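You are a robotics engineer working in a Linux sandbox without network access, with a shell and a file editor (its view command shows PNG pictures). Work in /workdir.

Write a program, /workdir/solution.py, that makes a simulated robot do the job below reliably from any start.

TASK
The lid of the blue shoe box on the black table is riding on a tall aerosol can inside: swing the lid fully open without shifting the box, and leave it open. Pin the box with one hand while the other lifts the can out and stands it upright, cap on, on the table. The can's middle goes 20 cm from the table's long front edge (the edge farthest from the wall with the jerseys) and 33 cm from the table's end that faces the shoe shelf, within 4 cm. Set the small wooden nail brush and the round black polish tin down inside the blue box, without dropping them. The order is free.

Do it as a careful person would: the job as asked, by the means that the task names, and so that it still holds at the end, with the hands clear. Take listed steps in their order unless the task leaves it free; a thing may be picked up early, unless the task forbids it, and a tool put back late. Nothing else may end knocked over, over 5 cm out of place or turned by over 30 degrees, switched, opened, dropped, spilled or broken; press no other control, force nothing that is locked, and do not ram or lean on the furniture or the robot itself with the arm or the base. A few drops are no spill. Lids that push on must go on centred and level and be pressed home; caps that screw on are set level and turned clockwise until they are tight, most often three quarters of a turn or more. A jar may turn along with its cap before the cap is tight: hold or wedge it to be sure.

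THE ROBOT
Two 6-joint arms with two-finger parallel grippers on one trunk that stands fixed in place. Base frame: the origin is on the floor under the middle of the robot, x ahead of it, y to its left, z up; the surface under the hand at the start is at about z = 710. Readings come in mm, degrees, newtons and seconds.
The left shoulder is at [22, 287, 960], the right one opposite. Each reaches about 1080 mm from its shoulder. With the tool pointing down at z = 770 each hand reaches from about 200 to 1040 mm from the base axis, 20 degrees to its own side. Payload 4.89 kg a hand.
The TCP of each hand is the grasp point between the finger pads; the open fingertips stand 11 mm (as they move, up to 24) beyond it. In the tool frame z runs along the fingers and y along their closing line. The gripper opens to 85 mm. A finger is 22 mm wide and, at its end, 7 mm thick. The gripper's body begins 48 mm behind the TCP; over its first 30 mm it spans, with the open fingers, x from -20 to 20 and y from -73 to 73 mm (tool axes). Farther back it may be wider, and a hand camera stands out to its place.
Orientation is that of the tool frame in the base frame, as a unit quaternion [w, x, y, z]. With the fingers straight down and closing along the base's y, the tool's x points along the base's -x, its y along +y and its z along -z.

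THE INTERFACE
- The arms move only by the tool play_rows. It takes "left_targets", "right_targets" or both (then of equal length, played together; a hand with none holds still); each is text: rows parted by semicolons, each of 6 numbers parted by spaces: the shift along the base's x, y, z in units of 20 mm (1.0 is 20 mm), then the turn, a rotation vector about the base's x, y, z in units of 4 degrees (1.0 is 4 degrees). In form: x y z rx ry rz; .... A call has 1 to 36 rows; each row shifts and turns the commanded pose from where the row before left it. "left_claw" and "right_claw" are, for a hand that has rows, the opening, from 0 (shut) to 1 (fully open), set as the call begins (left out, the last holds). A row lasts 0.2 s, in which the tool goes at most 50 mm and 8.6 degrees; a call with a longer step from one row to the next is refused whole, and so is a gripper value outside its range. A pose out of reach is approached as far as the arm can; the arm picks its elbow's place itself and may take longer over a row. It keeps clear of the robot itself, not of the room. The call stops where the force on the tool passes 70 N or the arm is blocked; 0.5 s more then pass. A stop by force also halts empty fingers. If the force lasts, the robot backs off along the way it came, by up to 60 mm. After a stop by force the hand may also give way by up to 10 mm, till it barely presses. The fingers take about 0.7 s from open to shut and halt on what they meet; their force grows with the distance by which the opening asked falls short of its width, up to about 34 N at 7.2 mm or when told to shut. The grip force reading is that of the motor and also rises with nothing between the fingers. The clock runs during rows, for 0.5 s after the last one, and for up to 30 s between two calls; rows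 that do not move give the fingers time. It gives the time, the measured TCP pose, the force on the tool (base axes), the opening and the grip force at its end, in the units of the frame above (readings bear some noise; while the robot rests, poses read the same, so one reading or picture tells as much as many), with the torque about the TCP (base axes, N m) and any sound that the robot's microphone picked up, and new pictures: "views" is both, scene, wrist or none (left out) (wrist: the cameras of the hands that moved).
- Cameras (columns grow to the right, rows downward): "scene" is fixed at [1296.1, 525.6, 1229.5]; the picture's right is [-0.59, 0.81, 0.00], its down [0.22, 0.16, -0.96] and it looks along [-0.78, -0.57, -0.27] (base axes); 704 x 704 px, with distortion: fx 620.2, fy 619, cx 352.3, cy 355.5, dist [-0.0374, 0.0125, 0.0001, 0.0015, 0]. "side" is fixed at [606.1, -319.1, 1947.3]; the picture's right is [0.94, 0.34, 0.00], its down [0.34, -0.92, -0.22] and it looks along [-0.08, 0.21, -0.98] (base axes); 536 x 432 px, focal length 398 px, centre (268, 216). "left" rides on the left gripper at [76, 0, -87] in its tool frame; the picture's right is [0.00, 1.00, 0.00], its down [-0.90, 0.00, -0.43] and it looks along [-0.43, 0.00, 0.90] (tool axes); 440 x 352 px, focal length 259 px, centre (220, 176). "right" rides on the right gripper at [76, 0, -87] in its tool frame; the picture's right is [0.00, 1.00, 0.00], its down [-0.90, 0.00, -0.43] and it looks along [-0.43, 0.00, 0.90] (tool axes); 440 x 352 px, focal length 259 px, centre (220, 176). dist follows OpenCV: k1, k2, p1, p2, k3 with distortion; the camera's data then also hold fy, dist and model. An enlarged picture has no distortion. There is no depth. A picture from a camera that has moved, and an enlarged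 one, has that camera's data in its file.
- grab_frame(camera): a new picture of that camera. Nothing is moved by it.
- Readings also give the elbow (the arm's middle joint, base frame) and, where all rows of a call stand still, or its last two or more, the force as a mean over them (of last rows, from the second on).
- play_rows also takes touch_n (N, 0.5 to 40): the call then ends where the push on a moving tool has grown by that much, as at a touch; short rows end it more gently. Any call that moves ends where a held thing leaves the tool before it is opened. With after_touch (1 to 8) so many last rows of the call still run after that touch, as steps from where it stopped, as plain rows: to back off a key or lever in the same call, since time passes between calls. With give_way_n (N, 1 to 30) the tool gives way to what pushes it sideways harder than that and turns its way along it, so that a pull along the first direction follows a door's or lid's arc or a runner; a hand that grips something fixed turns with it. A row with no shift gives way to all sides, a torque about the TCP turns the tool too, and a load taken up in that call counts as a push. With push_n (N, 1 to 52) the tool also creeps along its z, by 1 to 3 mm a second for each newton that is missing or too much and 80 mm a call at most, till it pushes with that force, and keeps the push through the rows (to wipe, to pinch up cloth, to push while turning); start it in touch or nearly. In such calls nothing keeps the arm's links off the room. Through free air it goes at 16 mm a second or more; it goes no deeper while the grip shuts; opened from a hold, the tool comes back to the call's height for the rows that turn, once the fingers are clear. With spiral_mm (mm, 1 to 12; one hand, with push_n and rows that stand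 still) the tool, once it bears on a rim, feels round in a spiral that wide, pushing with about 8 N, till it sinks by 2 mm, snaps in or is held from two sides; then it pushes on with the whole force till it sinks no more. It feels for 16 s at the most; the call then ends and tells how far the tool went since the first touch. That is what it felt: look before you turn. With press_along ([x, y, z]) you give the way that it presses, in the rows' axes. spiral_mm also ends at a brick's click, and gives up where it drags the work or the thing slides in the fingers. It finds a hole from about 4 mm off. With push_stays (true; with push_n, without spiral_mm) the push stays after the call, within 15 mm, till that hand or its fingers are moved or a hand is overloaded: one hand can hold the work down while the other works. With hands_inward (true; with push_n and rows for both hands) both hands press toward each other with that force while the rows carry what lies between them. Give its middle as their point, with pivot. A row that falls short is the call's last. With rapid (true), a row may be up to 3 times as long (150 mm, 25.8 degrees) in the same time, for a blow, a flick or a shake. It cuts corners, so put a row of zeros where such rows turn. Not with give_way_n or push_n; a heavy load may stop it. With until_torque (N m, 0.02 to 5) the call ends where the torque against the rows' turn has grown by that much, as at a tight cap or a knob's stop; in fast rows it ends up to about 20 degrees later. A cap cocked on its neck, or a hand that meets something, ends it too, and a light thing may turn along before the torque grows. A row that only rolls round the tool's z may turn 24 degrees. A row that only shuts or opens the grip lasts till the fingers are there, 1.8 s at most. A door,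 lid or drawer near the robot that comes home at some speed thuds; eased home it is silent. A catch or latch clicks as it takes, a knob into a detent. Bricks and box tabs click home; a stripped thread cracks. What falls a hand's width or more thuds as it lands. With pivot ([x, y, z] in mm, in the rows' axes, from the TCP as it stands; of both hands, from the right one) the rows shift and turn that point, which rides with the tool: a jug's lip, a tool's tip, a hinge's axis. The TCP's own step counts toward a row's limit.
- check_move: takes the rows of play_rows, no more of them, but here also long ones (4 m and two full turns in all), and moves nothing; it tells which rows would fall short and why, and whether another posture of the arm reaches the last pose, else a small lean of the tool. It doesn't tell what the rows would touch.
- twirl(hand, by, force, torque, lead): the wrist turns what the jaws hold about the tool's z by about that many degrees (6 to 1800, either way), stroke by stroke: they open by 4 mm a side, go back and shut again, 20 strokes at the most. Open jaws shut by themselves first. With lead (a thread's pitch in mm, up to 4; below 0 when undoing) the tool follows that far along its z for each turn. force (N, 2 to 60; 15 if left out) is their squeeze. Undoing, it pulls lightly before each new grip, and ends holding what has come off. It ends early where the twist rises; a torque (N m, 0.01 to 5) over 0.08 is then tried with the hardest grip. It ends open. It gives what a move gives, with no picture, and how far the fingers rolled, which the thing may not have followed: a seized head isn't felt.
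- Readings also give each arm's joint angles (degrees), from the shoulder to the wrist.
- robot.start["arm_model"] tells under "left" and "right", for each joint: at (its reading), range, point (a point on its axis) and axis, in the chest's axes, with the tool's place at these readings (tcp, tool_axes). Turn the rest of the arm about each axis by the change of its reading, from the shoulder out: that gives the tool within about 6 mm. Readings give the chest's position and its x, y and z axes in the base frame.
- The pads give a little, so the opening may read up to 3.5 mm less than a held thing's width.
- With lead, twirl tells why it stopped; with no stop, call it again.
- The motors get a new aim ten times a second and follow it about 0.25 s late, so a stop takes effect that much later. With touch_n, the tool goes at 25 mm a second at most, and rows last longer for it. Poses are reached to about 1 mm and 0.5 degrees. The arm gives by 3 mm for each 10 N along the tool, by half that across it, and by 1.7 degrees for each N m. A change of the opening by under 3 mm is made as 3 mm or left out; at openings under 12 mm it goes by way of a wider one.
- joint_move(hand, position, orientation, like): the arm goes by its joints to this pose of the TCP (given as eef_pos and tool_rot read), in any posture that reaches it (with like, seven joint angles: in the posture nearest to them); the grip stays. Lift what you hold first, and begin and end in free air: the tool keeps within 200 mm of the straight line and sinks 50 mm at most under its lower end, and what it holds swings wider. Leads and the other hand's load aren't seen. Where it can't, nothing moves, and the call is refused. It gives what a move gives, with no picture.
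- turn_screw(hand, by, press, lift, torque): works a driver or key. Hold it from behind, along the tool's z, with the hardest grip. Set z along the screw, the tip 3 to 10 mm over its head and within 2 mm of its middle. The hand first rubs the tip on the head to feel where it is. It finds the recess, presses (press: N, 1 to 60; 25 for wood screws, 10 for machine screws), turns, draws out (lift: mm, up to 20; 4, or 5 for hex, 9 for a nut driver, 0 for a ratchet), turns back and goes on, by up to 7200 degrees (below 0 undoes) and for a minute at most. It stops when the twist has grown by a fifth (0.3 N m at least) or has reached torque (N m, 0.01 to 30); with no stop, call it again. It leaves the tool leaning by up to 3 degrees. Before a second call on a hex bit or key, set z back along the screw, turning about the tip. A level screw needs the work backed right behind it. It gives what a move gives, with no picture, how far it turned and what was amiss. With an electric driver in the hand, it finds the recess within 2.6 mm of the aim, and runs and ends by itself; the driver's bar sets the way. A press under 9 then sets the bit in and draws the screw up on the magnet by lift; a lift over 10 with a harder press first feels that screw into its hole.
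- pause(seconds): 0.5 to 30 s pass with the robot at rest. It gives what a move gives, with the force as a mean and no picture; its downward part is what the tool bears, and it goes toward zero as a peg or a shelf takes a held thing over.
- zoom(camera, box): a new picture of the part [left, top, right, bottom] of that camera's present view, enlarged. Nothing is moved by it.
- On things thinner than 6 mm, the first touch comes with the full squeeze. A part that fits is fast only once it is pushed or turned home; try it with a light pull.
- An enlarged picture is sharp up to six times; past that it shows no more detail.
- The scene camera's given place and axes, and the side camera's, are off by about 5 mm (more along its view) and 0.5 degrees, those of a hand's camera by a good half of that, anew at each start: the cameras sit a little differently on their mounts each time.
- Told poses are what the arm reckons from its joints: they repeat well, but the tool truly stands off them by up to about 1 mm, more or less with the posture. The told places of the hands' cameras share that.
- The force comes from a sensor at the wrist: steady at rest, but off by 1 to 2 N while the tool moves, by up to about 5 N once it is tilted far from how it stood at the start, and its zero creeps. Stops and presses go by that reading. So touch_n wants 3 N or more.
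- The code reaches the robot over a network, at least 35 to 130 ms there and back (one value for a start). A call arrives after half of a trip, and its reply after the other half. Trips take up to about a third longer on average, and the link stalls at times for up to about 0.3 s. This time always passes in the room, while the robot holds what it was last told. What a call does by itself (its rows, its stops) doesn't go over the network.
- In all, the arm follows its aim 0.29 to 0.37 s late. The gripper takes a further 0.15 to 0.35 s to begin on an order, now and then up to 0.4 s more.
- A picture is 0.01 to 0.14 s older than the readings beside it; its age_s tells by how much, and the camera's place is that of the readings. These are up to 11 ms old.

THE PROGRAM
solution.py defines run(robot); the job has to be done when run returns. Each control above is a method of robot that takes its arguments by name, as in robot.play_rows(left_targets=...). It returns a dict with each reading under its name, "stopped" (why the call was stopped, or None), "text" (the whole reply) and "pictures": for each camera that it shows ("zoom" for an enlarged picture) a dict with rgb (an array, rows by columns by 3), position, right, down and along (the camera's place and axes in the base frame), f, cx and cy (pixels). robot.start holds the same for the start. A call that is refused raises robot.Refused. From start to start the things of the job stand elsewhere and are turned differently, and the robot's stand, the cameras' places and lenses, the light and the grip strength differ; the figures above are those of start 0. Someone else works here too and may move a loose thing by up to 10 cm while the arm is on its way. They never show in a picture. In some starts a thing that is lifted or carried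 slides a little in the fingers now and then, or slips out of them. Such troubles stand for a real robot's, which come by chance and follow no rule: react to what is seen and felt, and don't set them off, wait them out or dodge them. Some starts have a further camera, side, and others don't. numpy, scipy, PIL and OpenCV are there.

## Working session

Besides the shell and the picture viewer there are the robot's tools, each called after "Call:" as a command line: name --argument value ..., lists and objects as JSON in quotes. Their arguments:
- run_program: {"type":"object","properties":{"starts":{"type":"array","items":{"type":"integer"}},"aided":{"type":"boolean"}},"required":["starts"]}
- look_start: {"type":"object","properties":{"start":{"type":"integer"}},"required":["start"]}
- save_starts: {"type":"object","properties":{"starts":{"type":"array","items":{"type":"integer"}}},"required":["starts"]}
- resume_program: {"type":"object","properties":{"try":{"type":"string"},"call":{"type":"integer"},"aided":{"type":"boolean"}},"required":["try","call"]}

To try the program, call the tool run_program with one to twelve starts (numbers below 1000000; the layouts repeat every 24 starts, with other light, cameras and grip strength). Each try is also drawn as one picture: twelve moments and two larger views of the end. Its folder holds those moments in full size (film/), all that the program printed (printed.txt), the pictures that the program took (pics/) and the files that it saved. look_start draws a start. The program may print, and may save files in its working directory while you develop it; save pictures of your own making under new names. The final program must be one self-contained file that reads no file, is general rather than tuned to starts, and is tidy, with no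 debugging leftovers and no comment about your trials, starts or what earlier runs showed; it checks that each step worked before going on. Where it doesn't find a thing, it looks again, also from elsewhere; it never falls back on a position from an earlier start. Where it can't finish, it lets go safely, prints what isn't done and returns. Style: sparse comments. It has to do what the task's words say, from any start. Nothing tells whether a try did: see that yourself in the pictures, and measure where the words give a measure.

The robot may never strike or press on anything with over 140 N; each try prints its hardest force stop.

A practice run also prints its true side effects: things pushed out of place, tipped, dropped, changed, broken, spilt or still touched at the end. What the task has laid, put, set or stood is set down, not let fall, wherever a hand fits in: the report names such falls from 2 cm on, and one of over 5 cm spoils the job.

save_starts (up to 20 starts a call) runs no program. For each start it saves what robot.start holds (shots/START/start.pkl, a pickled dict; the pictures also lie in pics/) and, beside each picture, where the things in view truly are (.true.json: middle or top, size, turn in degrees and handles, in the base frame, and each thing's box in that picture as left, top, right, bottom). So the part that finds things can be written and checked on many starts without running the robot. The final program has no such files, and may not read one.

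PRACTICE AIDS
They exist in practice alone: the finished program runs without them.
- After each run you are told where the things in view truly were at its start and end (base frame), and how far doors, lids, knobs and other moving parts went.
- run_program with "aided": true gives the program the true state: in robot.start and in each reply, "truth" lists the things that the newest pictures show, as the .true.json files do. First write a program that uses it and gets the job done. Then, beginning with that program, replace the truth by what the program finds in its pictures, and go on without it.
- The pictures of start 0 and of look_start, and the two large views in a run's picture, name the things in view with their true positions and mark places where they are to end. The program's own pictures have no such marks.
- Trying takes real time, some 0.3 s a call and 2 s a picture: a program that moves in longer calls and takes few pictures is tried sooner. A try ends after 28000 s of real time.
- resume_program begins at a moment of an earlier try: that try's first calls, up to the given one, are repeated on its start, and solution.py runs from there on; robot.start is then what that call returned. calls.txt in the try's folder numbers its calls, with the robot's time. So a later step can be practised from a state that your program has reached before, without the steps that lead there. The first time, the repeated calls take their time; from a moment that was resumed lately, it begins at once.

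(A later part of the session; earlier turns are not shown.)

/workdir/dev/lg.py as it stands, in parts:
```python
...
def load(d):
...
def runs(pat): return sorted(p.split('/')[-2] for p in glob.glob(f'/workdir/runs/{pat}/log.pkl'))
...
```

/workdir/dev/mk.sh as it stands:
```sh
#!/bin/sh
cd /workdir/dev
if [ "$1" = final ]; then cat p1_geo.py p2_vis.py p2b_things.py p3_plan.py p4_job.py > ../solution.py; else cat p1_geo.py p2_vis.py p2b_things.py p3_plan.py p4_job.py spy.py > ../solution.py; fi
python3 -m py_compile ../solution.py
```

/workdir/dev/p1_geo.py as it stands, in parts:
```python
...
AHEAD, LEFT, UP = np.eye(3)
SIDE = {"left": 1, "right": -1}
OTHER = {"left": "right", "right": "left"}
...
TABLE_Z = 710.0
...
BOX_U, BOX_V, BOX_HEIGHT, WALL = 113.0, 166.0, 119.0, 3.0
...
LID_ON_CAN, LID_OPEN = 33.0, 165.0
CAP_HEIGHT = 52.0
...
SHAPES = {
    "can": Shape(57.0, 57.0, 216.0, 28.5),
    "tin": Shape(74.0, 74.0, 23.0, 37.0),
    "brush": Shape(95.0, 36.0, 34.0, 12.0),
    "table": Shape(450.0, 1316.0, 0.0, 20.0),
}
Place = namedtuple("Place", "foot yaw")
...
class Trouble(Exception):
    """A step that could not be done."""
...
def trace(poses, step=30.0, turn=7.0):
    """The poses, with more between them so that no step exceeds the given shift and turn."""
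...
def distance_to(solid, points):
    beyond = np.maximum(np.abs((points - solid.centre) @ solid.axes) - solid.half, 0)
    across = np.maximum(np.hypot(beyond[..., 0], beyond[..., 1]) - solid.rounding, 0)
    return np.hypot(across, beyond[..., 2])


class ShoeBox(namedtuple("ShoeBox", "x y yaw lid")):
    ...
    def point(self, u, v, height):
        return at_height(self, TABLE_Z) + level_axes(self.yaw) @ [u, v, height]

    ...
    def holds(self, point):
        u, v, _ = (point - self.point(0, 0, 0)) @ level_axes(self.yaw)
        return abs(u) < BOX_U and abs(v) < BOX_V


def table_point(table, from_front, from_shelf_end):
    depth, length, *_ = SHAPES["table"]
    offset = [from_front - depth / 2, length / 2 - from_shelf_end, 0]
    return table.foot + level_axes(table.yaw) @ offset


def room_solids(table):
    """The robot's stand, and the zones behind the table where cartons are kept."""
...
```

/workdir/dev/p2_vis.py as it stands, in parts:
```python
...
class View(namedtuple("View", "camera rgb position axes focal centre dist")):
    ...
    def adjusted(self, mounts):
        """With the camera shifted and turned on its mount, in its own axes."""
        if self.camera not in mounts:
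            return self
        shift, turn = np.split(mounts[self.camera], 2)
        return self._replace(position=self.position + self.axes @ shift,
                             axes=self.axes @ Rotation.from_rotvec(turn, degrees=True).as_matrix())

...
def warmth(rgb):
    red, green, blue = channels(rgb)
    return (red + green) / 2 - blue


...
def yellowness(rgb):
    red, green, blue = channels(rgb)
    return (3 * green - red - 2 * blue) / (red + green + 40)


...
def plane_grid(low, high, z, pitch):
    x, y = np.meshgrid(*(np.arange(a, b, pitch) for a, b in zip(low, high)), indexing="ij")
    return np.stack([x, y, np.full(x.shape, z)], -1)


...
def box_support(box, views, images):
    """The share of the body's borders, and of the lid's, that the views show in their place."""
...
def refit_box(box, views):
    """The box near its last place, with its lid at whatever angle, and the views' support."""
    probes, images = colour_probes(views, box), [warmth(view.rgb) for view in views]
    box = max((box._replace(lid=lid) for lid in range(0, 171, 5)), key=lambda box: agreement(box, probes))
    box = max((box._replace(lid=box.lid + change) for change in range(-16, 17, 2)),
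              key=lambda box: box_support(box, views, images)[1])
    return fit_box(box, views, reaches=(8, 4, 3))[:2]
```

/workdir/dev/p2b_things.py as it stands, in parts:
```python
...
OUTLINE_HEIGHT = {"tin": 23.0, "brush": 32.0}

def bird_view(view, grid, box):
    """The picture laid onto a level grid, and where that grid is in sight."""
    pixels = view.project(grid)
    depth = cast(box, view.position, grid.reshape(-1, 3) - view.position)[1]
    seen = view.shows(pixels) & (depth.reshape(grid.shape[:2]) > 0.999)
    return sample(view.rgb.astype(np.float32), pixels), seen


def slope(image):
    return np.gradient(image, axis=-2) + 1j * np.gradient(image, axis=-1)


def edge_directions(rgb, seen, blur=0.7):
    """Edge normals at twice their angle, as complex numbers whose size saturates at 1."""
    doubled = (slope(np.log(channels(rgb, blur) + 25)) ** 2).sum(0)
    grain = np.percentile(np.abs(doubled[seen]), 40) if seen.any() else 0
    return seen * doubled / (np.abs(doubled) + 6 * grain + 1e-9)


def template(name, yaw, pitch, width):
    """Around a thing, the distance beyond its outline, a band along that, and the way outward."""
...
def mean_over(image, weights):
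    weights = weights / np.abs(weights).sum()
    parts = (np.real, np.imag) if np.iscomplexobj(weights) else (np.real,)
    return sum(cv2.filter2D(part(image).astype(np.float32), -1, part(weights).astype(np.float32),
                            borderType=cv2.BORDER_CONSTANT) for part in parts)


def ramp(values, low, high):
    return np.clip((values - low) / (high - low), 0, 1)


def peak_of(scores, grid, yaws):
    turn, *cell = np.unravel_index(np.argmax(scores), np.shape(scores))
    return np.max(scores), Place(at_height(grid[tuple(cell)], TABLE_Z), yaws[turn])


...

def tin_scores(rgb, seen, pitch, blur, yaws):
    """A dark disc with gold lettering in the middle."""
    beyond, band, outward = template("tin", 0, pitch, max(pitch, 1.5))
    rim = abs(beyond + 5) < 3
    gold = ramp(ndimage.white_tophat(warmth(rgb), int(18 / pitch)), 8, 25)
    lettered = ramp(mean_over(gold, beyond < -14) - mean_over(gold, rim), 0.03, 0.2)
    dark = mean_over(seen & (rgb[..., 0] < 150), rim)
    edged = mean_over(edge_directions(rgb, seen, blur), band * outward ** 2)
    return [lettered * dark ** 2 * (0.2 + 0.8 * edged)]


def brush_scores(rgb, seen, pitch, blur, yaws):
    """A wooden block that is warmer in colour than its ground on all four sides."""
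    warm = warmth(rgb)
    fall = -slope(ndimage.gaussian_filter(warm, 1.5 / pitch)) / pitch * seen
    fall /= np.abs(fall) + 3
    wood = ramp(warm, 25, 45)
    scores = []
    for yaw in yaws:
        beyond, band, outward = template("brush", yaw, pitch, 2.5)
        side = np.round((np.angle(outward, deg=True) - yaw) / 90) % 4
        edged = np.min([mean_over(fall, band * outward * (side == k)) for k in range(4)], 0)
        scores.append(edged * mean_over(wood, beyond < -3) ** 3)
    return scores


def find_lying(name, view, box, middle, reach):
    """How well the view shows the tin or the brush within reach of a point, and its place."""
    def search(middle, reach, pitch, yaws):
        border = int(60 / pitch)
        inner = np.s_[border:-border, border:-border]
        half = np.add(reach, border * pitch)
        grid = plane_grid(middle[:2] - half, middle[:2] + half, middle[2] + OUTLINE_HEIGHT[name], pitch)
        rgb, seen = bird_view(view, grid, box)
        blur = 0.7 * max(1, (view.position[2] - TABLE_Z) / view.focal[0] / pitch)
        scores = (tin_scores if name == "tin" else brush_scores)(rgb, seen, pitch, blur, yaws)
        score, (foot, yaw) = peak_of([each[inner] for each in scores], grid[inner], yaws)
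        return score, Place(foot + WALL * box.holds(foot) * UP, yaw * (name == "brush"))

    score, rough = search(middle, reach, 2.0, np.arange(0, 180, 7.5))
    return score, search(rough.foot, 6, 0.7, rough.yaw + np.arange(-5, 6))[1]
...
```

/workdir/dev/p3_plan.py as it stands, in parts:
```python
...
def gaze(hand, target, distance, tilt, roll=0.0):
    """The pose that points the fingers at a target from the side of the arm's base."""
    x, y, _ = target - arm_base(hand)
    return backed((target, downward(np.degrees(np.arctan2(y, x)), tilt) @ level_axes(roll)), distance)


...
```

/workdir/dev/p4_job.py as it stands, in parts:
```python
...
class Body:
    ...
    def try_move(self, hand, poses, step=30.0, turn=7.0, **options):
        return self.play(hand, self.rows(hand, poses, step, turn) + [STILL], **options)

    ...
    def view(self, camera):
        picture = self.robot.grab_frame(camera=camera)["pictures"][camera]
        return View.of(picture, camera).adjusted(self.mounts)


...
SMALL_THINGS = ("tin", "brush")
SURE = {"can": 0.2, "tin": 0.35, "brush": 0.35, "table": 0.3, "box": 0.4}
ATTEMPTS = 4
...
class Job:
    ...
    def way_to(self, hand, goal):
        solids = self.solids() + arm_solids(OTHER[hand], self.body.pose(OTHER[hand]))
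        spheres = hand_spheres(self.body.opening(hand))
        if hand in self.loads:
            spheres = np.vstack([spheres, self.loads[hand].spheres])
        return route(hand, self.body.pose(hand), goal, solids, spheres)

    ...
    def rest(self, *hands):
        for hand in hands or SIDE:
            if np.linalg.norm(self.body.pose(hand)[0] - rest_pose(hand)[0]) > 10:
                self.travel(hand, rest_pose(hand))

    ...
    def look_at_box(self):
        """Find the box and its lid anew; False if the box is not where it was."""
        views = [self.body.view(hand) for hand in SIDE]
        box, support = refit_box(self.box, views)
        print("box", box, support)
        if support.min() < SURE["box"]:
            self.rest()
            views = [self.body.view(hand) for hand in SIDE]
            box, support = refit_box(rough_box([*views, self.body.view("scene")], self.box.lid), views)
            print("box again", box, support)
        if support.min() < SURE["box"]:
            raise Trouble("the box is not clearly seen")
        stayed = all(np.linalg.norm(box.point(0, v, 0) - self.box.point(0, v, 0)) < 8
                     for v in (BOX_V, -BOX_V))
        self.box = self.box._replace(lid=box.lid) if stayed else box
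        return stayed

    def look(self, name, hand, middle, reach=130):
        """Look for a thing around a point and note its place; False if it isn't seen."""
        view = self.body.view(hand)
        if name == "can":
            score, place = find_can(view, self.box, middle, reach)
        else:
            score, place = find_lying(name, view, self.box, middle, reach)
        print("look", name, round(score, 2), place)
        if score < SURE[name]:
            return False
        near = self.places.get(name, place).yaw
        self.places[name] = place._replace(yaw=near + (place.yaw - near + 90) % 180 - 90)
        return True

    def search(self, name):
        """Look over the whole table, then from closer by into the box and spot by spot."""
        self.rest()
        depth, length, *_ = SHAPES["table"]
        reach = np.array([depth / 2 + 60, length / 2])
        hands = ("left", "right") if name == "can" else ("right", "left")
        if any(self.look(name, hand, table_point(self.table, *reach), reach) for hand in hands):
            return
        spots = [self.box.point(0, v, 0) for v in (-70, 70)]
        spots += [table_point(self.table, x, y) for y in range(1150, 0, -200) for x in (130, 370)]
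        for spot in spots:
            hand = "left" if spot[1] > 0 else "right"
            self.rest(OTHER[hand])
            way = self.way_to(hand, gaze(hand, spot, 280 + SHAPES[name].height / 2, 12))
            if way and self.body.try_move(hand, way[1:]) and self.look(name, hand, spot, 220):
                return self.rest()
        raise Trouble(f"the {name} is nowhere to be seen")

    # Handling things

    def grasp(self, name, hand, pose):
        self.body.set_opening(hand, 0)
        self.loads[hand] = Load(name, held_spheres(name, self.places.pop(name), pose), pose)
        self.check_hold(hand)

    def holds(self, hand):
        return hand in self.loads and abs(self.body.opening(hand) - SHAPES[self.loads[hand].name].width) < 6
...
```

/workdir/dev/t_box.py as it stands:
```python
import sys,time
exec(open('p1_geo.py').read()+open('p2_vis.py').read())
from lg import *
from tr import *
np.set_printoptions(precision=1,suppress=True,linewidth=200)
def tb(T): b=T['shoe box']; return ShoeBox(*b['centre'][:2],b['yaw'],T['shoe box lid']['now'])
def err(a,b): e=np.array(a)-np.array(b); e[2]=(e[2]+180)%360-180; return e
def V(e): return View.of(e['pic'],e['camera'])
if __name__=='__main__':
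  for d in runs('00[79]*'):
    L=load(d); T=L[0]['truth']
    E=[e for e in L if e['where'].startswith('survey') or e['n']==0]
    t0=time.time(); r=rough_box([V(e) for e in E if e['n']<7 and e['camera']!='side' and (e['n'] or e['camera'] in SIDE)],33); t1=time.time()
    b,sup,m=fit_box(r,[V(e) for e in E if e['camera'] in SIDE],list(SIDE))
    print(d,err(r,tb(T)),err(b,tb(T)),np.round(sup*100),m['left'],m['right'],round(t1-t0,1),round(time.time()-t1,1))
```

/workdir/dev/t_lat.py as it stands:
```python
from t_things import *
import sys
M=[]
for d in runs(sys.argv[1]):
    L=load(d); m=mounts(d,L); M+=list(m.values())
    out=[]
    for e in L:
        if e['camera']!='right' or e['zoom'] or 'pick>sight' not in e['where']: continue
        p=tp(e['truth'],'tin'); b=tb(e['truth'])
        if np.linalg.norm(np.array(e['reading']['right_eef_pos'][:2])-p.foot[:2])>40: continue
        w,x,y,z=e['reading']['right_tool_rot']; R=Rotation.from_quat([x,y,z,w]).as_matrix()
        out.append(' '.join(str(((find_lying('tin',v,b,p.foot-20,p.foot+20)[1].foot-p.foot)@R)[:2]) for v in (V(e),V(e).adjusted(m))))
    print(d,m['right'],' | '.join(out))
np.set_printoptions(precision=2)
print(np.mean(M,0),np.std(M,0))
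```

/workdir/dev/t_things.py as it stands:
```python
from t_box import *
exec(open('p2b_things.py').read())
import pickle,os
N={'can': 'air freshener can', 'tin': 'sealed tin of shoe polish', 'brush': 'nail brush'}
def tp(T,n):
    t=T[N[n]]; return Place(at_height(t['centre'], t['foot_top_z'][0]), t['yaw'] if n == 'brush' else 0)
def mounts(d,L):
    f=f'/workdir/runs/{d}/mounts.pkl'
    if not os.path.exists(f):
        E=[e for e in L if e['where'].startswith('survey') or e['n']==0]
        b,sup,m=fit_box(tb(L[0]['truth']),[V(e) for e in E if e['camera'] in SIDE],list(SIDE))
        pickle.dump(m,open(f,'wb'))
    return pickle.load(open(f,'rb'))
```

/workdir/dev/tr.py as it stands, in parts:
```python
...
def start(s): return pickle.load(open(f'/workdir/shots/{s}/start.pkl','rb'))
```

View /workdir/dev/v.png

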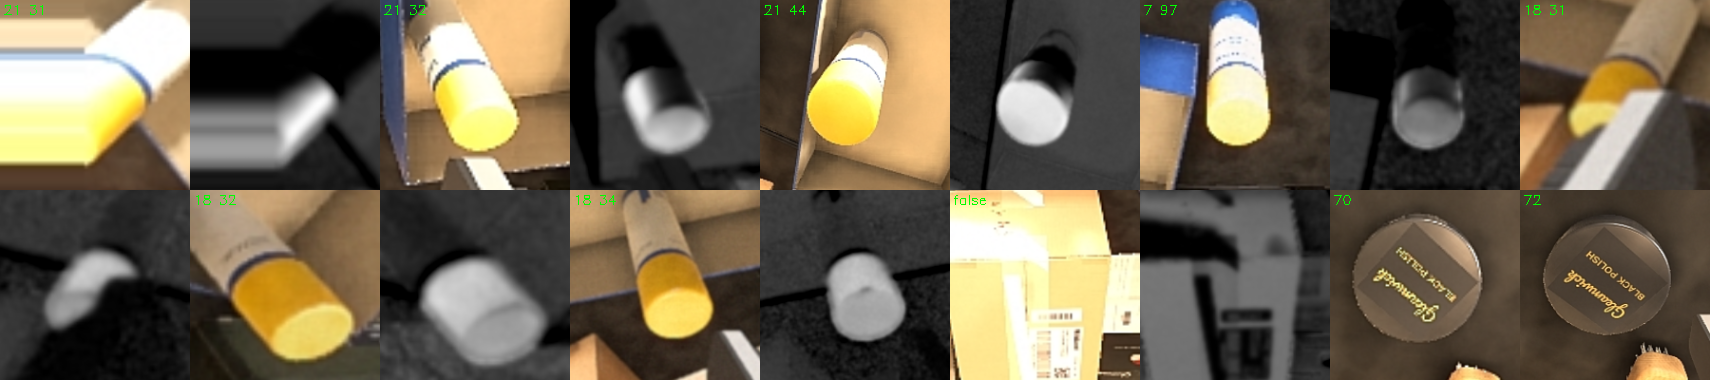

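```bash
cd /workdir/dev; python3 - <<'E'
s=open('p2b_things.py').read()
a=s.index('def tin_scores')
s=s[:a]+'''def tin_scores(rgb, seen, pitch, blur, yaws):
    """A dark disc with gold lettering in the middle: maps of its outline's and its colours' match."""
    beyond, band, outward = template("tin", 0, pitch, max(pitch, 1.5))
    rim = abs(beyond + 5) < 3
    gold = ramp(ndimage.white_tophat(warmth(rgb), int(18 / pitch)), 8, 25)
    lettered = ramp(mean_over(gold, beyond < -14) - mean_over(gold, rim) / 2, 0.03, 0.2)
    dark = mean_over(seen & (rgb[..., 0] < 150), rim)
    return [(mean_over(edge_directions(rgb, seen, blur), band * outward ** 2), lettered * dark ** 2)]


def brush_scores(rgb, seen, pitch, blur, yaws):
    """The same, at each yaw, for a wooden block that is warmer than its ground on all sides."""
    warm = warmth(rgb)
    fall = falling(ndimage.gaussian_filter(warm, 1.5 / pitch), 3 * pitch) * seen
    for yaw in yaws:
        beyond, band, outward = template("brush", yaw, pitch, 2.5)
        side = np.round((np.angle(outward, deg=True) - yaw) / 90) % 4
        yield (np.min([mean_over(fall, band * outward * (side == k)) for k in range(4)], 0),
               mean_over(ramp(warm, 25, 45), beyond < -3) ** 3)


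def find_lying(name, view, box, middle, reach):
    """How well the view shows the tin or the brush within reach of a point, and its place."""
    def search(middle, reach, pitch, yaws, colour_weight):
        border = int(60 / pitch)
        inner = np.s_[border:-border, border:-border]
        grid = grid_around(middle + OUTLINE_HEIGHT[name] * UP, reach + border * pitch, pitch)
        blur = 0.7 * max(1, (view.position[2] - TABLE_Z) / view.focal[0] / pitch)
        maps = (tin_scores if name == "tin" else brush_scores)(*bird_view(view, grid, box), pitch, blur, yaws)
        scores = [(outline * colour ** colour_weight)[inner] for outline, colour in maps]
        score, (foot, yaw) = peak_of(scores, grid[inner], yaws)
        return score, Place(foot + WALL * box.holds(foot) * UP, yaw if name == "brush" else 0)

    score, rough = search(middle, reach, 2.0, np.arange(0, 180, 7.5), 1)
    return score, search(rough.foot, 7, 0.7, rough.yaw + np.arange(-5, 6), 0)[1]


def find_can(view, box, middle, reach):
    """How well the view shows the cap of an upright can within reach of a point, and its place.

    The yellow cap ends at the far half of its top rim and at the near half of its lower rim.
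    """
    pitch, scores, colour = 1.2, 1, 0
    beyond, band, outward = template("can", 0, pitch, 2.0)
    for depth, tint, noise, facing in ((2, yellowness, 0.01, -1), (CAP_HEIGHT - 1, warmth, 4, 1)):
        grid = grid_around(middle + (SHAPES["can"].height - depth) * UP, reach + 40, pitch)
        rgb, seen = bird_view(view, grid, box)
        fall = falling(tint(rgb), noise) * seen
        fall *= facing * (fall * ((view.position - grid) @ [1, -1j, 0])).real > 0
        scores = scores * np.sqrt(2 * np.maximum(mean_over(fall, band * outward), 0))
        colour = np.maximum(colour, ramp(yellowness(rgb), 0.18, 0.3))
    score, (foot, _) = peak_of([scores * mean_over(colour, beyond < -3)], grid, [0])
    return score, Place(foot + WALL * box.holds(foot) * UP, 0)
'''
s=s.replace('''def edge_directions(''','''def falling(image, noise):
    """The way the image falls, as complex numbers whose size saturates at 1."""
    rise = slope(image)
    return -rise / (np.abs(rise) + noise)


def edge_directions(''',1)
s=s.replace('''def bird_view(''','''def grid_around(middle, reach, pitch):
    return plane_grid(middle[:2] - reach, middle[:2] + reach, middle[2], pitch)


def bird_view(''',1)
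open('p2b_things.py','w').write(s)
E
cat > t_can.py <<'E'
from t_things import *
import sys
for d in runs(sys.argv[1]):
    L=load(d); m=mounts(d,L); t=L[0]['truth']['black table']['centre']; c=np.array([t[0]-656+285,t[1],710])
    out=[];fal=[]
    for e in L:
        if e['zoom'] or e['camera'] not in SIDE: continue
        p=tp(e['truth'],'can'); v=V(e).adjusted(m); b=tb(e['truth'])
        if b.lid<100 or p.foot[2]>714 or 'pack' in e['where'] or e['reading'][e['camera']+'_gripper_width']<80: continue
        g=plane_grid(p.foot[:2]-30,p.foot[:2]+30,p.foot[2]+200,3)
        vis=bird_view(v,g,b)[1].mean()
        s,q=find_can(v,b,*((c,np.array([285,658])) if v.position[2]>1300 else (p.foot,200)))
        er=np.linalg.norm((q.foot-p.foot)[:2])
        if er<20: out.append(f"{e['n']}:{s:.2f}/h{v.position[2]-710:.0f}/{er:.1f}")
        else: fal.append(f"{e['n']}:{s:.2f}"+'!'*int(vis>.95))
    print(d,' '.join(out),' FALSE',' '.join(fal))
E
time python3 t_can.py '0[01][790]*'
```

```text
007_start3 33:0.94/h442/1.7 57:0.85/h275/1.2 115:0.86/h645/3.1  FALSE 28:0.04 29:0.01 37:0.04 63:0.01 92:0.00 116:0.01
009_start1 50:0.70/h644/2.6 51:0.83/h645/5.8 55:0.87/h444/1.7 131:0.74/h644/4.4  FALSE 85:0.22 108:0.01 132:0.05
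009_start14 28:0.32/h648/2.7 29:0.60/h644/1.0 33:0.76/h446/1.7 57:0.66/h276/2.7 108:0.53/h648/4.6  FALSE 37:0.00 63:0.02 86:0.02 109:0.02
009_start20 49:0.76/h643/6.3 50:0.48/h649/6.9 54:0.80/h443/1.2 65:0.76/h275/1.2 78:0.70/h273/1.7 130:0.62/h645/2.5  FALSE 58:0.00 84:0.04 107:0.06 131:0.02
009_start21 33:0.67/h446/1.7  FALSE 28:0.07 29:0.28 37:0.06
009_start27 33:0.90/h441/1.7 57:0.65/h270/1.2 115:0.55/h642/6.1  FALSE 28:0.04 29:0.02 37:0.04 63:0.02 86:0.02 116:0.02
009_start4 61:0.80/h442/2.4 85:0.65/h270/3.8 138:0.63/h643/2.5  FALSE 56:0.09 57:0.17 65:0.02 91:0.32 114:0.14 139:0.35
010_start0 44:0.69/h646/4.7 45:0.62/h642/7.6 46:0.64/h646/5.6 64:0.69/h291/2.4 110:0.74/h646/3.5 112:0.75/h646/3.5  FALSE 111:0.09
010_start18 34:0.76/h452/2.4 53:0.70/h291/2.7 92:0.63/h649/3.3 94:0.61/h649/3.3  FALSE 29:0.10 30:0.01 31:0.10 32:0.01 93:0.00
010_start21 42:0.42/h452/3.6 44:0.62/h452/3.8 53:0.74/h297/1.2 63:0.66/h296/2.4 102:0.59/h649/3.7 104:0.66/h649/3.7  FALSE 29:0.18 30:0.26 31:0.14 32:0.31 33:0.13 34:0.37 35:0.06 36:0.36 37:0.22 38:0.38 39:0.16 40:0.23 103:0.43
010_start7 29:0.61/h644/3.1 31:0.63/h644/3.1 39:0.82/h272/1.7 49:0.71/h269/3.4 95:0.41/h644/2.7 97:0.48/h644/2.7  FALSE 30:0.00 96:0.01
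real	0m54.919s
user	1m10.244s
sys	0m2.532s
```

```bash
cd /workdir/dev; python3 - <<'E'
s=open('p4_job.py').read()
s=s.replace('''        views = [self.body.view(hand) for hand in SIDE]
        box, support = refit_box(self.box, views)
        print("box", box, support)
''','''        views = [self.body.view(hand) for hand in SIDE]
        box, support = refit_box(self.box, views)
        as_known = box_support(self.box, views, [warmth(view.rgb) for view in views])
        print("box", box, support * 100, as_known * 100)
        if (as_known > np.maximum(0.75 * support, SURE["box"])).all():
            return True
''')
s=s.replace('''        self.box = self.box._replace(lid=box.lid) if stayed else box
''','''        self.box = (self.box if stayed else box)._replace(lid=min(box.lid, LID_OPEN))
''')
s=s.replace('''        if score < SURE[name]:
            return False
''','''        if score < SURE[name] or any(distance_to(solid, place.foot) < 10 for solid in room_solids(self.table)):
            return False
''').replace('"can": 0.2, "tin": 0.35','"can": 0.42, "tin": 0.3')
a=s.index('    def search(self'); b=s.index('    # Handling things')
s=s[:a]+'''    def look_from_rest(self, name, hand):
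        self.rest()
        reach = np.array([SHAPES["table"].length / 2 + 40, SHAPES["table"].width / 2])
        return self.look(name, hand, table_point(self.table, *reach), reach)

    def look_closely(self, name, hand, spot):
        self.rest(OTHER[hand])
        way = self.way_to(hand, gaze(hand, spot, 280 + SHAPES[name].height / 2, 12))
        return way and self.body.try_move(hand, way[1:]) and self.look(name, hand, spot, 220)

    def search(self, name):
        """Look over the whole table, into the box, and from closer by spot after spot."""
        spots = [table_point(self.table, x, y) for y in range(1150, 0, -200) for x in (130, 370)]
        wide = [partial(self.look_from_rest, name, hand) for hand in ("right", "left")]
        inside = [partial(self.look_closely, name, hand, self.box.point(30, 0, WALL)) for hand in SIDE]
        close = [partial(self.look_closely, name, "left" if spot[1] > 0 else "right", spot) for spot in spots]
        if not any(look() for look in (inside + wide if name == "can" else wide + inside) + close):
            raise Trouble(f"the {name} is nowhere to be seen")
        self.rest()

'''+s[b:]
open('p4_job.py','w').write(s)
s=open('t_lat.py').read()
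s=s.replace("'pick>sight' not in e['where']","('pick>sight' not in e['where'] and 'close_in' not in e['where'])").replace("p.foot-20,p.foot+20","p.foot,20").replace("for v in (V(e),V(e).adjusted(m))","for v in (V(e).adjusted(m),)").replace("print(d,m['right'],","print(d,")
open('t_lat.py','w').write(s)
E
./mk.sh; python3 t_lat.py '0[01][790]*'
cat > ../dev/sm.py <<'E'
import sys,glob,re,os
for f in sorted(glob.glob(f'/workdir/runs/{sys.argv[1]}/trace.txt')):
    T=open(f).read().split('\n'); o=[]
    for l in T:
        m=re.match(r'   >> look (\w+) (\S+)',l)
        if m: o.append(m[1][0]+m[2].lstrip('0')); continue
        m=re.match(r"   >> pick (\w+) Grip\(hand='(\w)\w+', turn=(\S+), tilt=(\S+), lean=(\S+)\)",l)
        if m: o.append(f"<{m[2]},{m[4]},{m[5]}>"); continue
        m=re.match(r'   >> box.*lid=([\d.]+)\) (.*)',l)
        if m: o.append(f"L{float(m[1]):.0f}:"+'/'.join(str(int(float(x))) for x in re.findall(r'[\d.]+',m[2]))); continue
        m=re.match(r'   >> (lowered|pin) (\S+)',l)
        if m: o.append(f"v{float(m[2]):.0f}"); continue
        if l.startswith('   >> survey'): continue
        if l.startswith('   >>'): o.append('['+l[6:150]+']'); continue
        if re.search(r'\["|\[\'',l) and 'grab_frame' not in l and 'changed by as much' not in l: o.append('{'+l.split()[0]+' '+l.split()[3].split('>',1)[-1]+' '+l[re.search(r'\["|\[\'',l).start():][:170]+'}')
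    print(f.split('/')[-2],' '.join(o))
E
```

```text
007_start3 [-0. -0.] | [-0.   1.3] | [0.  1.3]
009_start1 [ 1.5 -0. ] | [1.8 0.5]
009_start14 [-0.7  1.3] | [-0.   1.3]
009_start20 [-0.7 -0.7] | [-0.7 -0.6]
009_start21 
009_start27 [0.  0.7] | [-0.7  0.7]
009_start4 [1.3 0.7] | [1.3 0.7] | [1.3 1.3] | [1.3 1.3] | [1.3 2. ]
010_start0 [-2.  -0.7] | [-2.  -0.7] | [-2. -0.] | [-2.7  0. ]
010_start18 [ 1.3 -2. ] | [ 2. -2.]
010_start21 [-2.4 -1.4] | [-3.8 -2.8]
010_start7 [0.7 1.3] | [0.7 2. ] | [0. 2.]
[ 1.22  1.12  0.11  0.09 -0.01 -0.02] [2.09 2.27 3.33 0.16 0.28 0.14]
```

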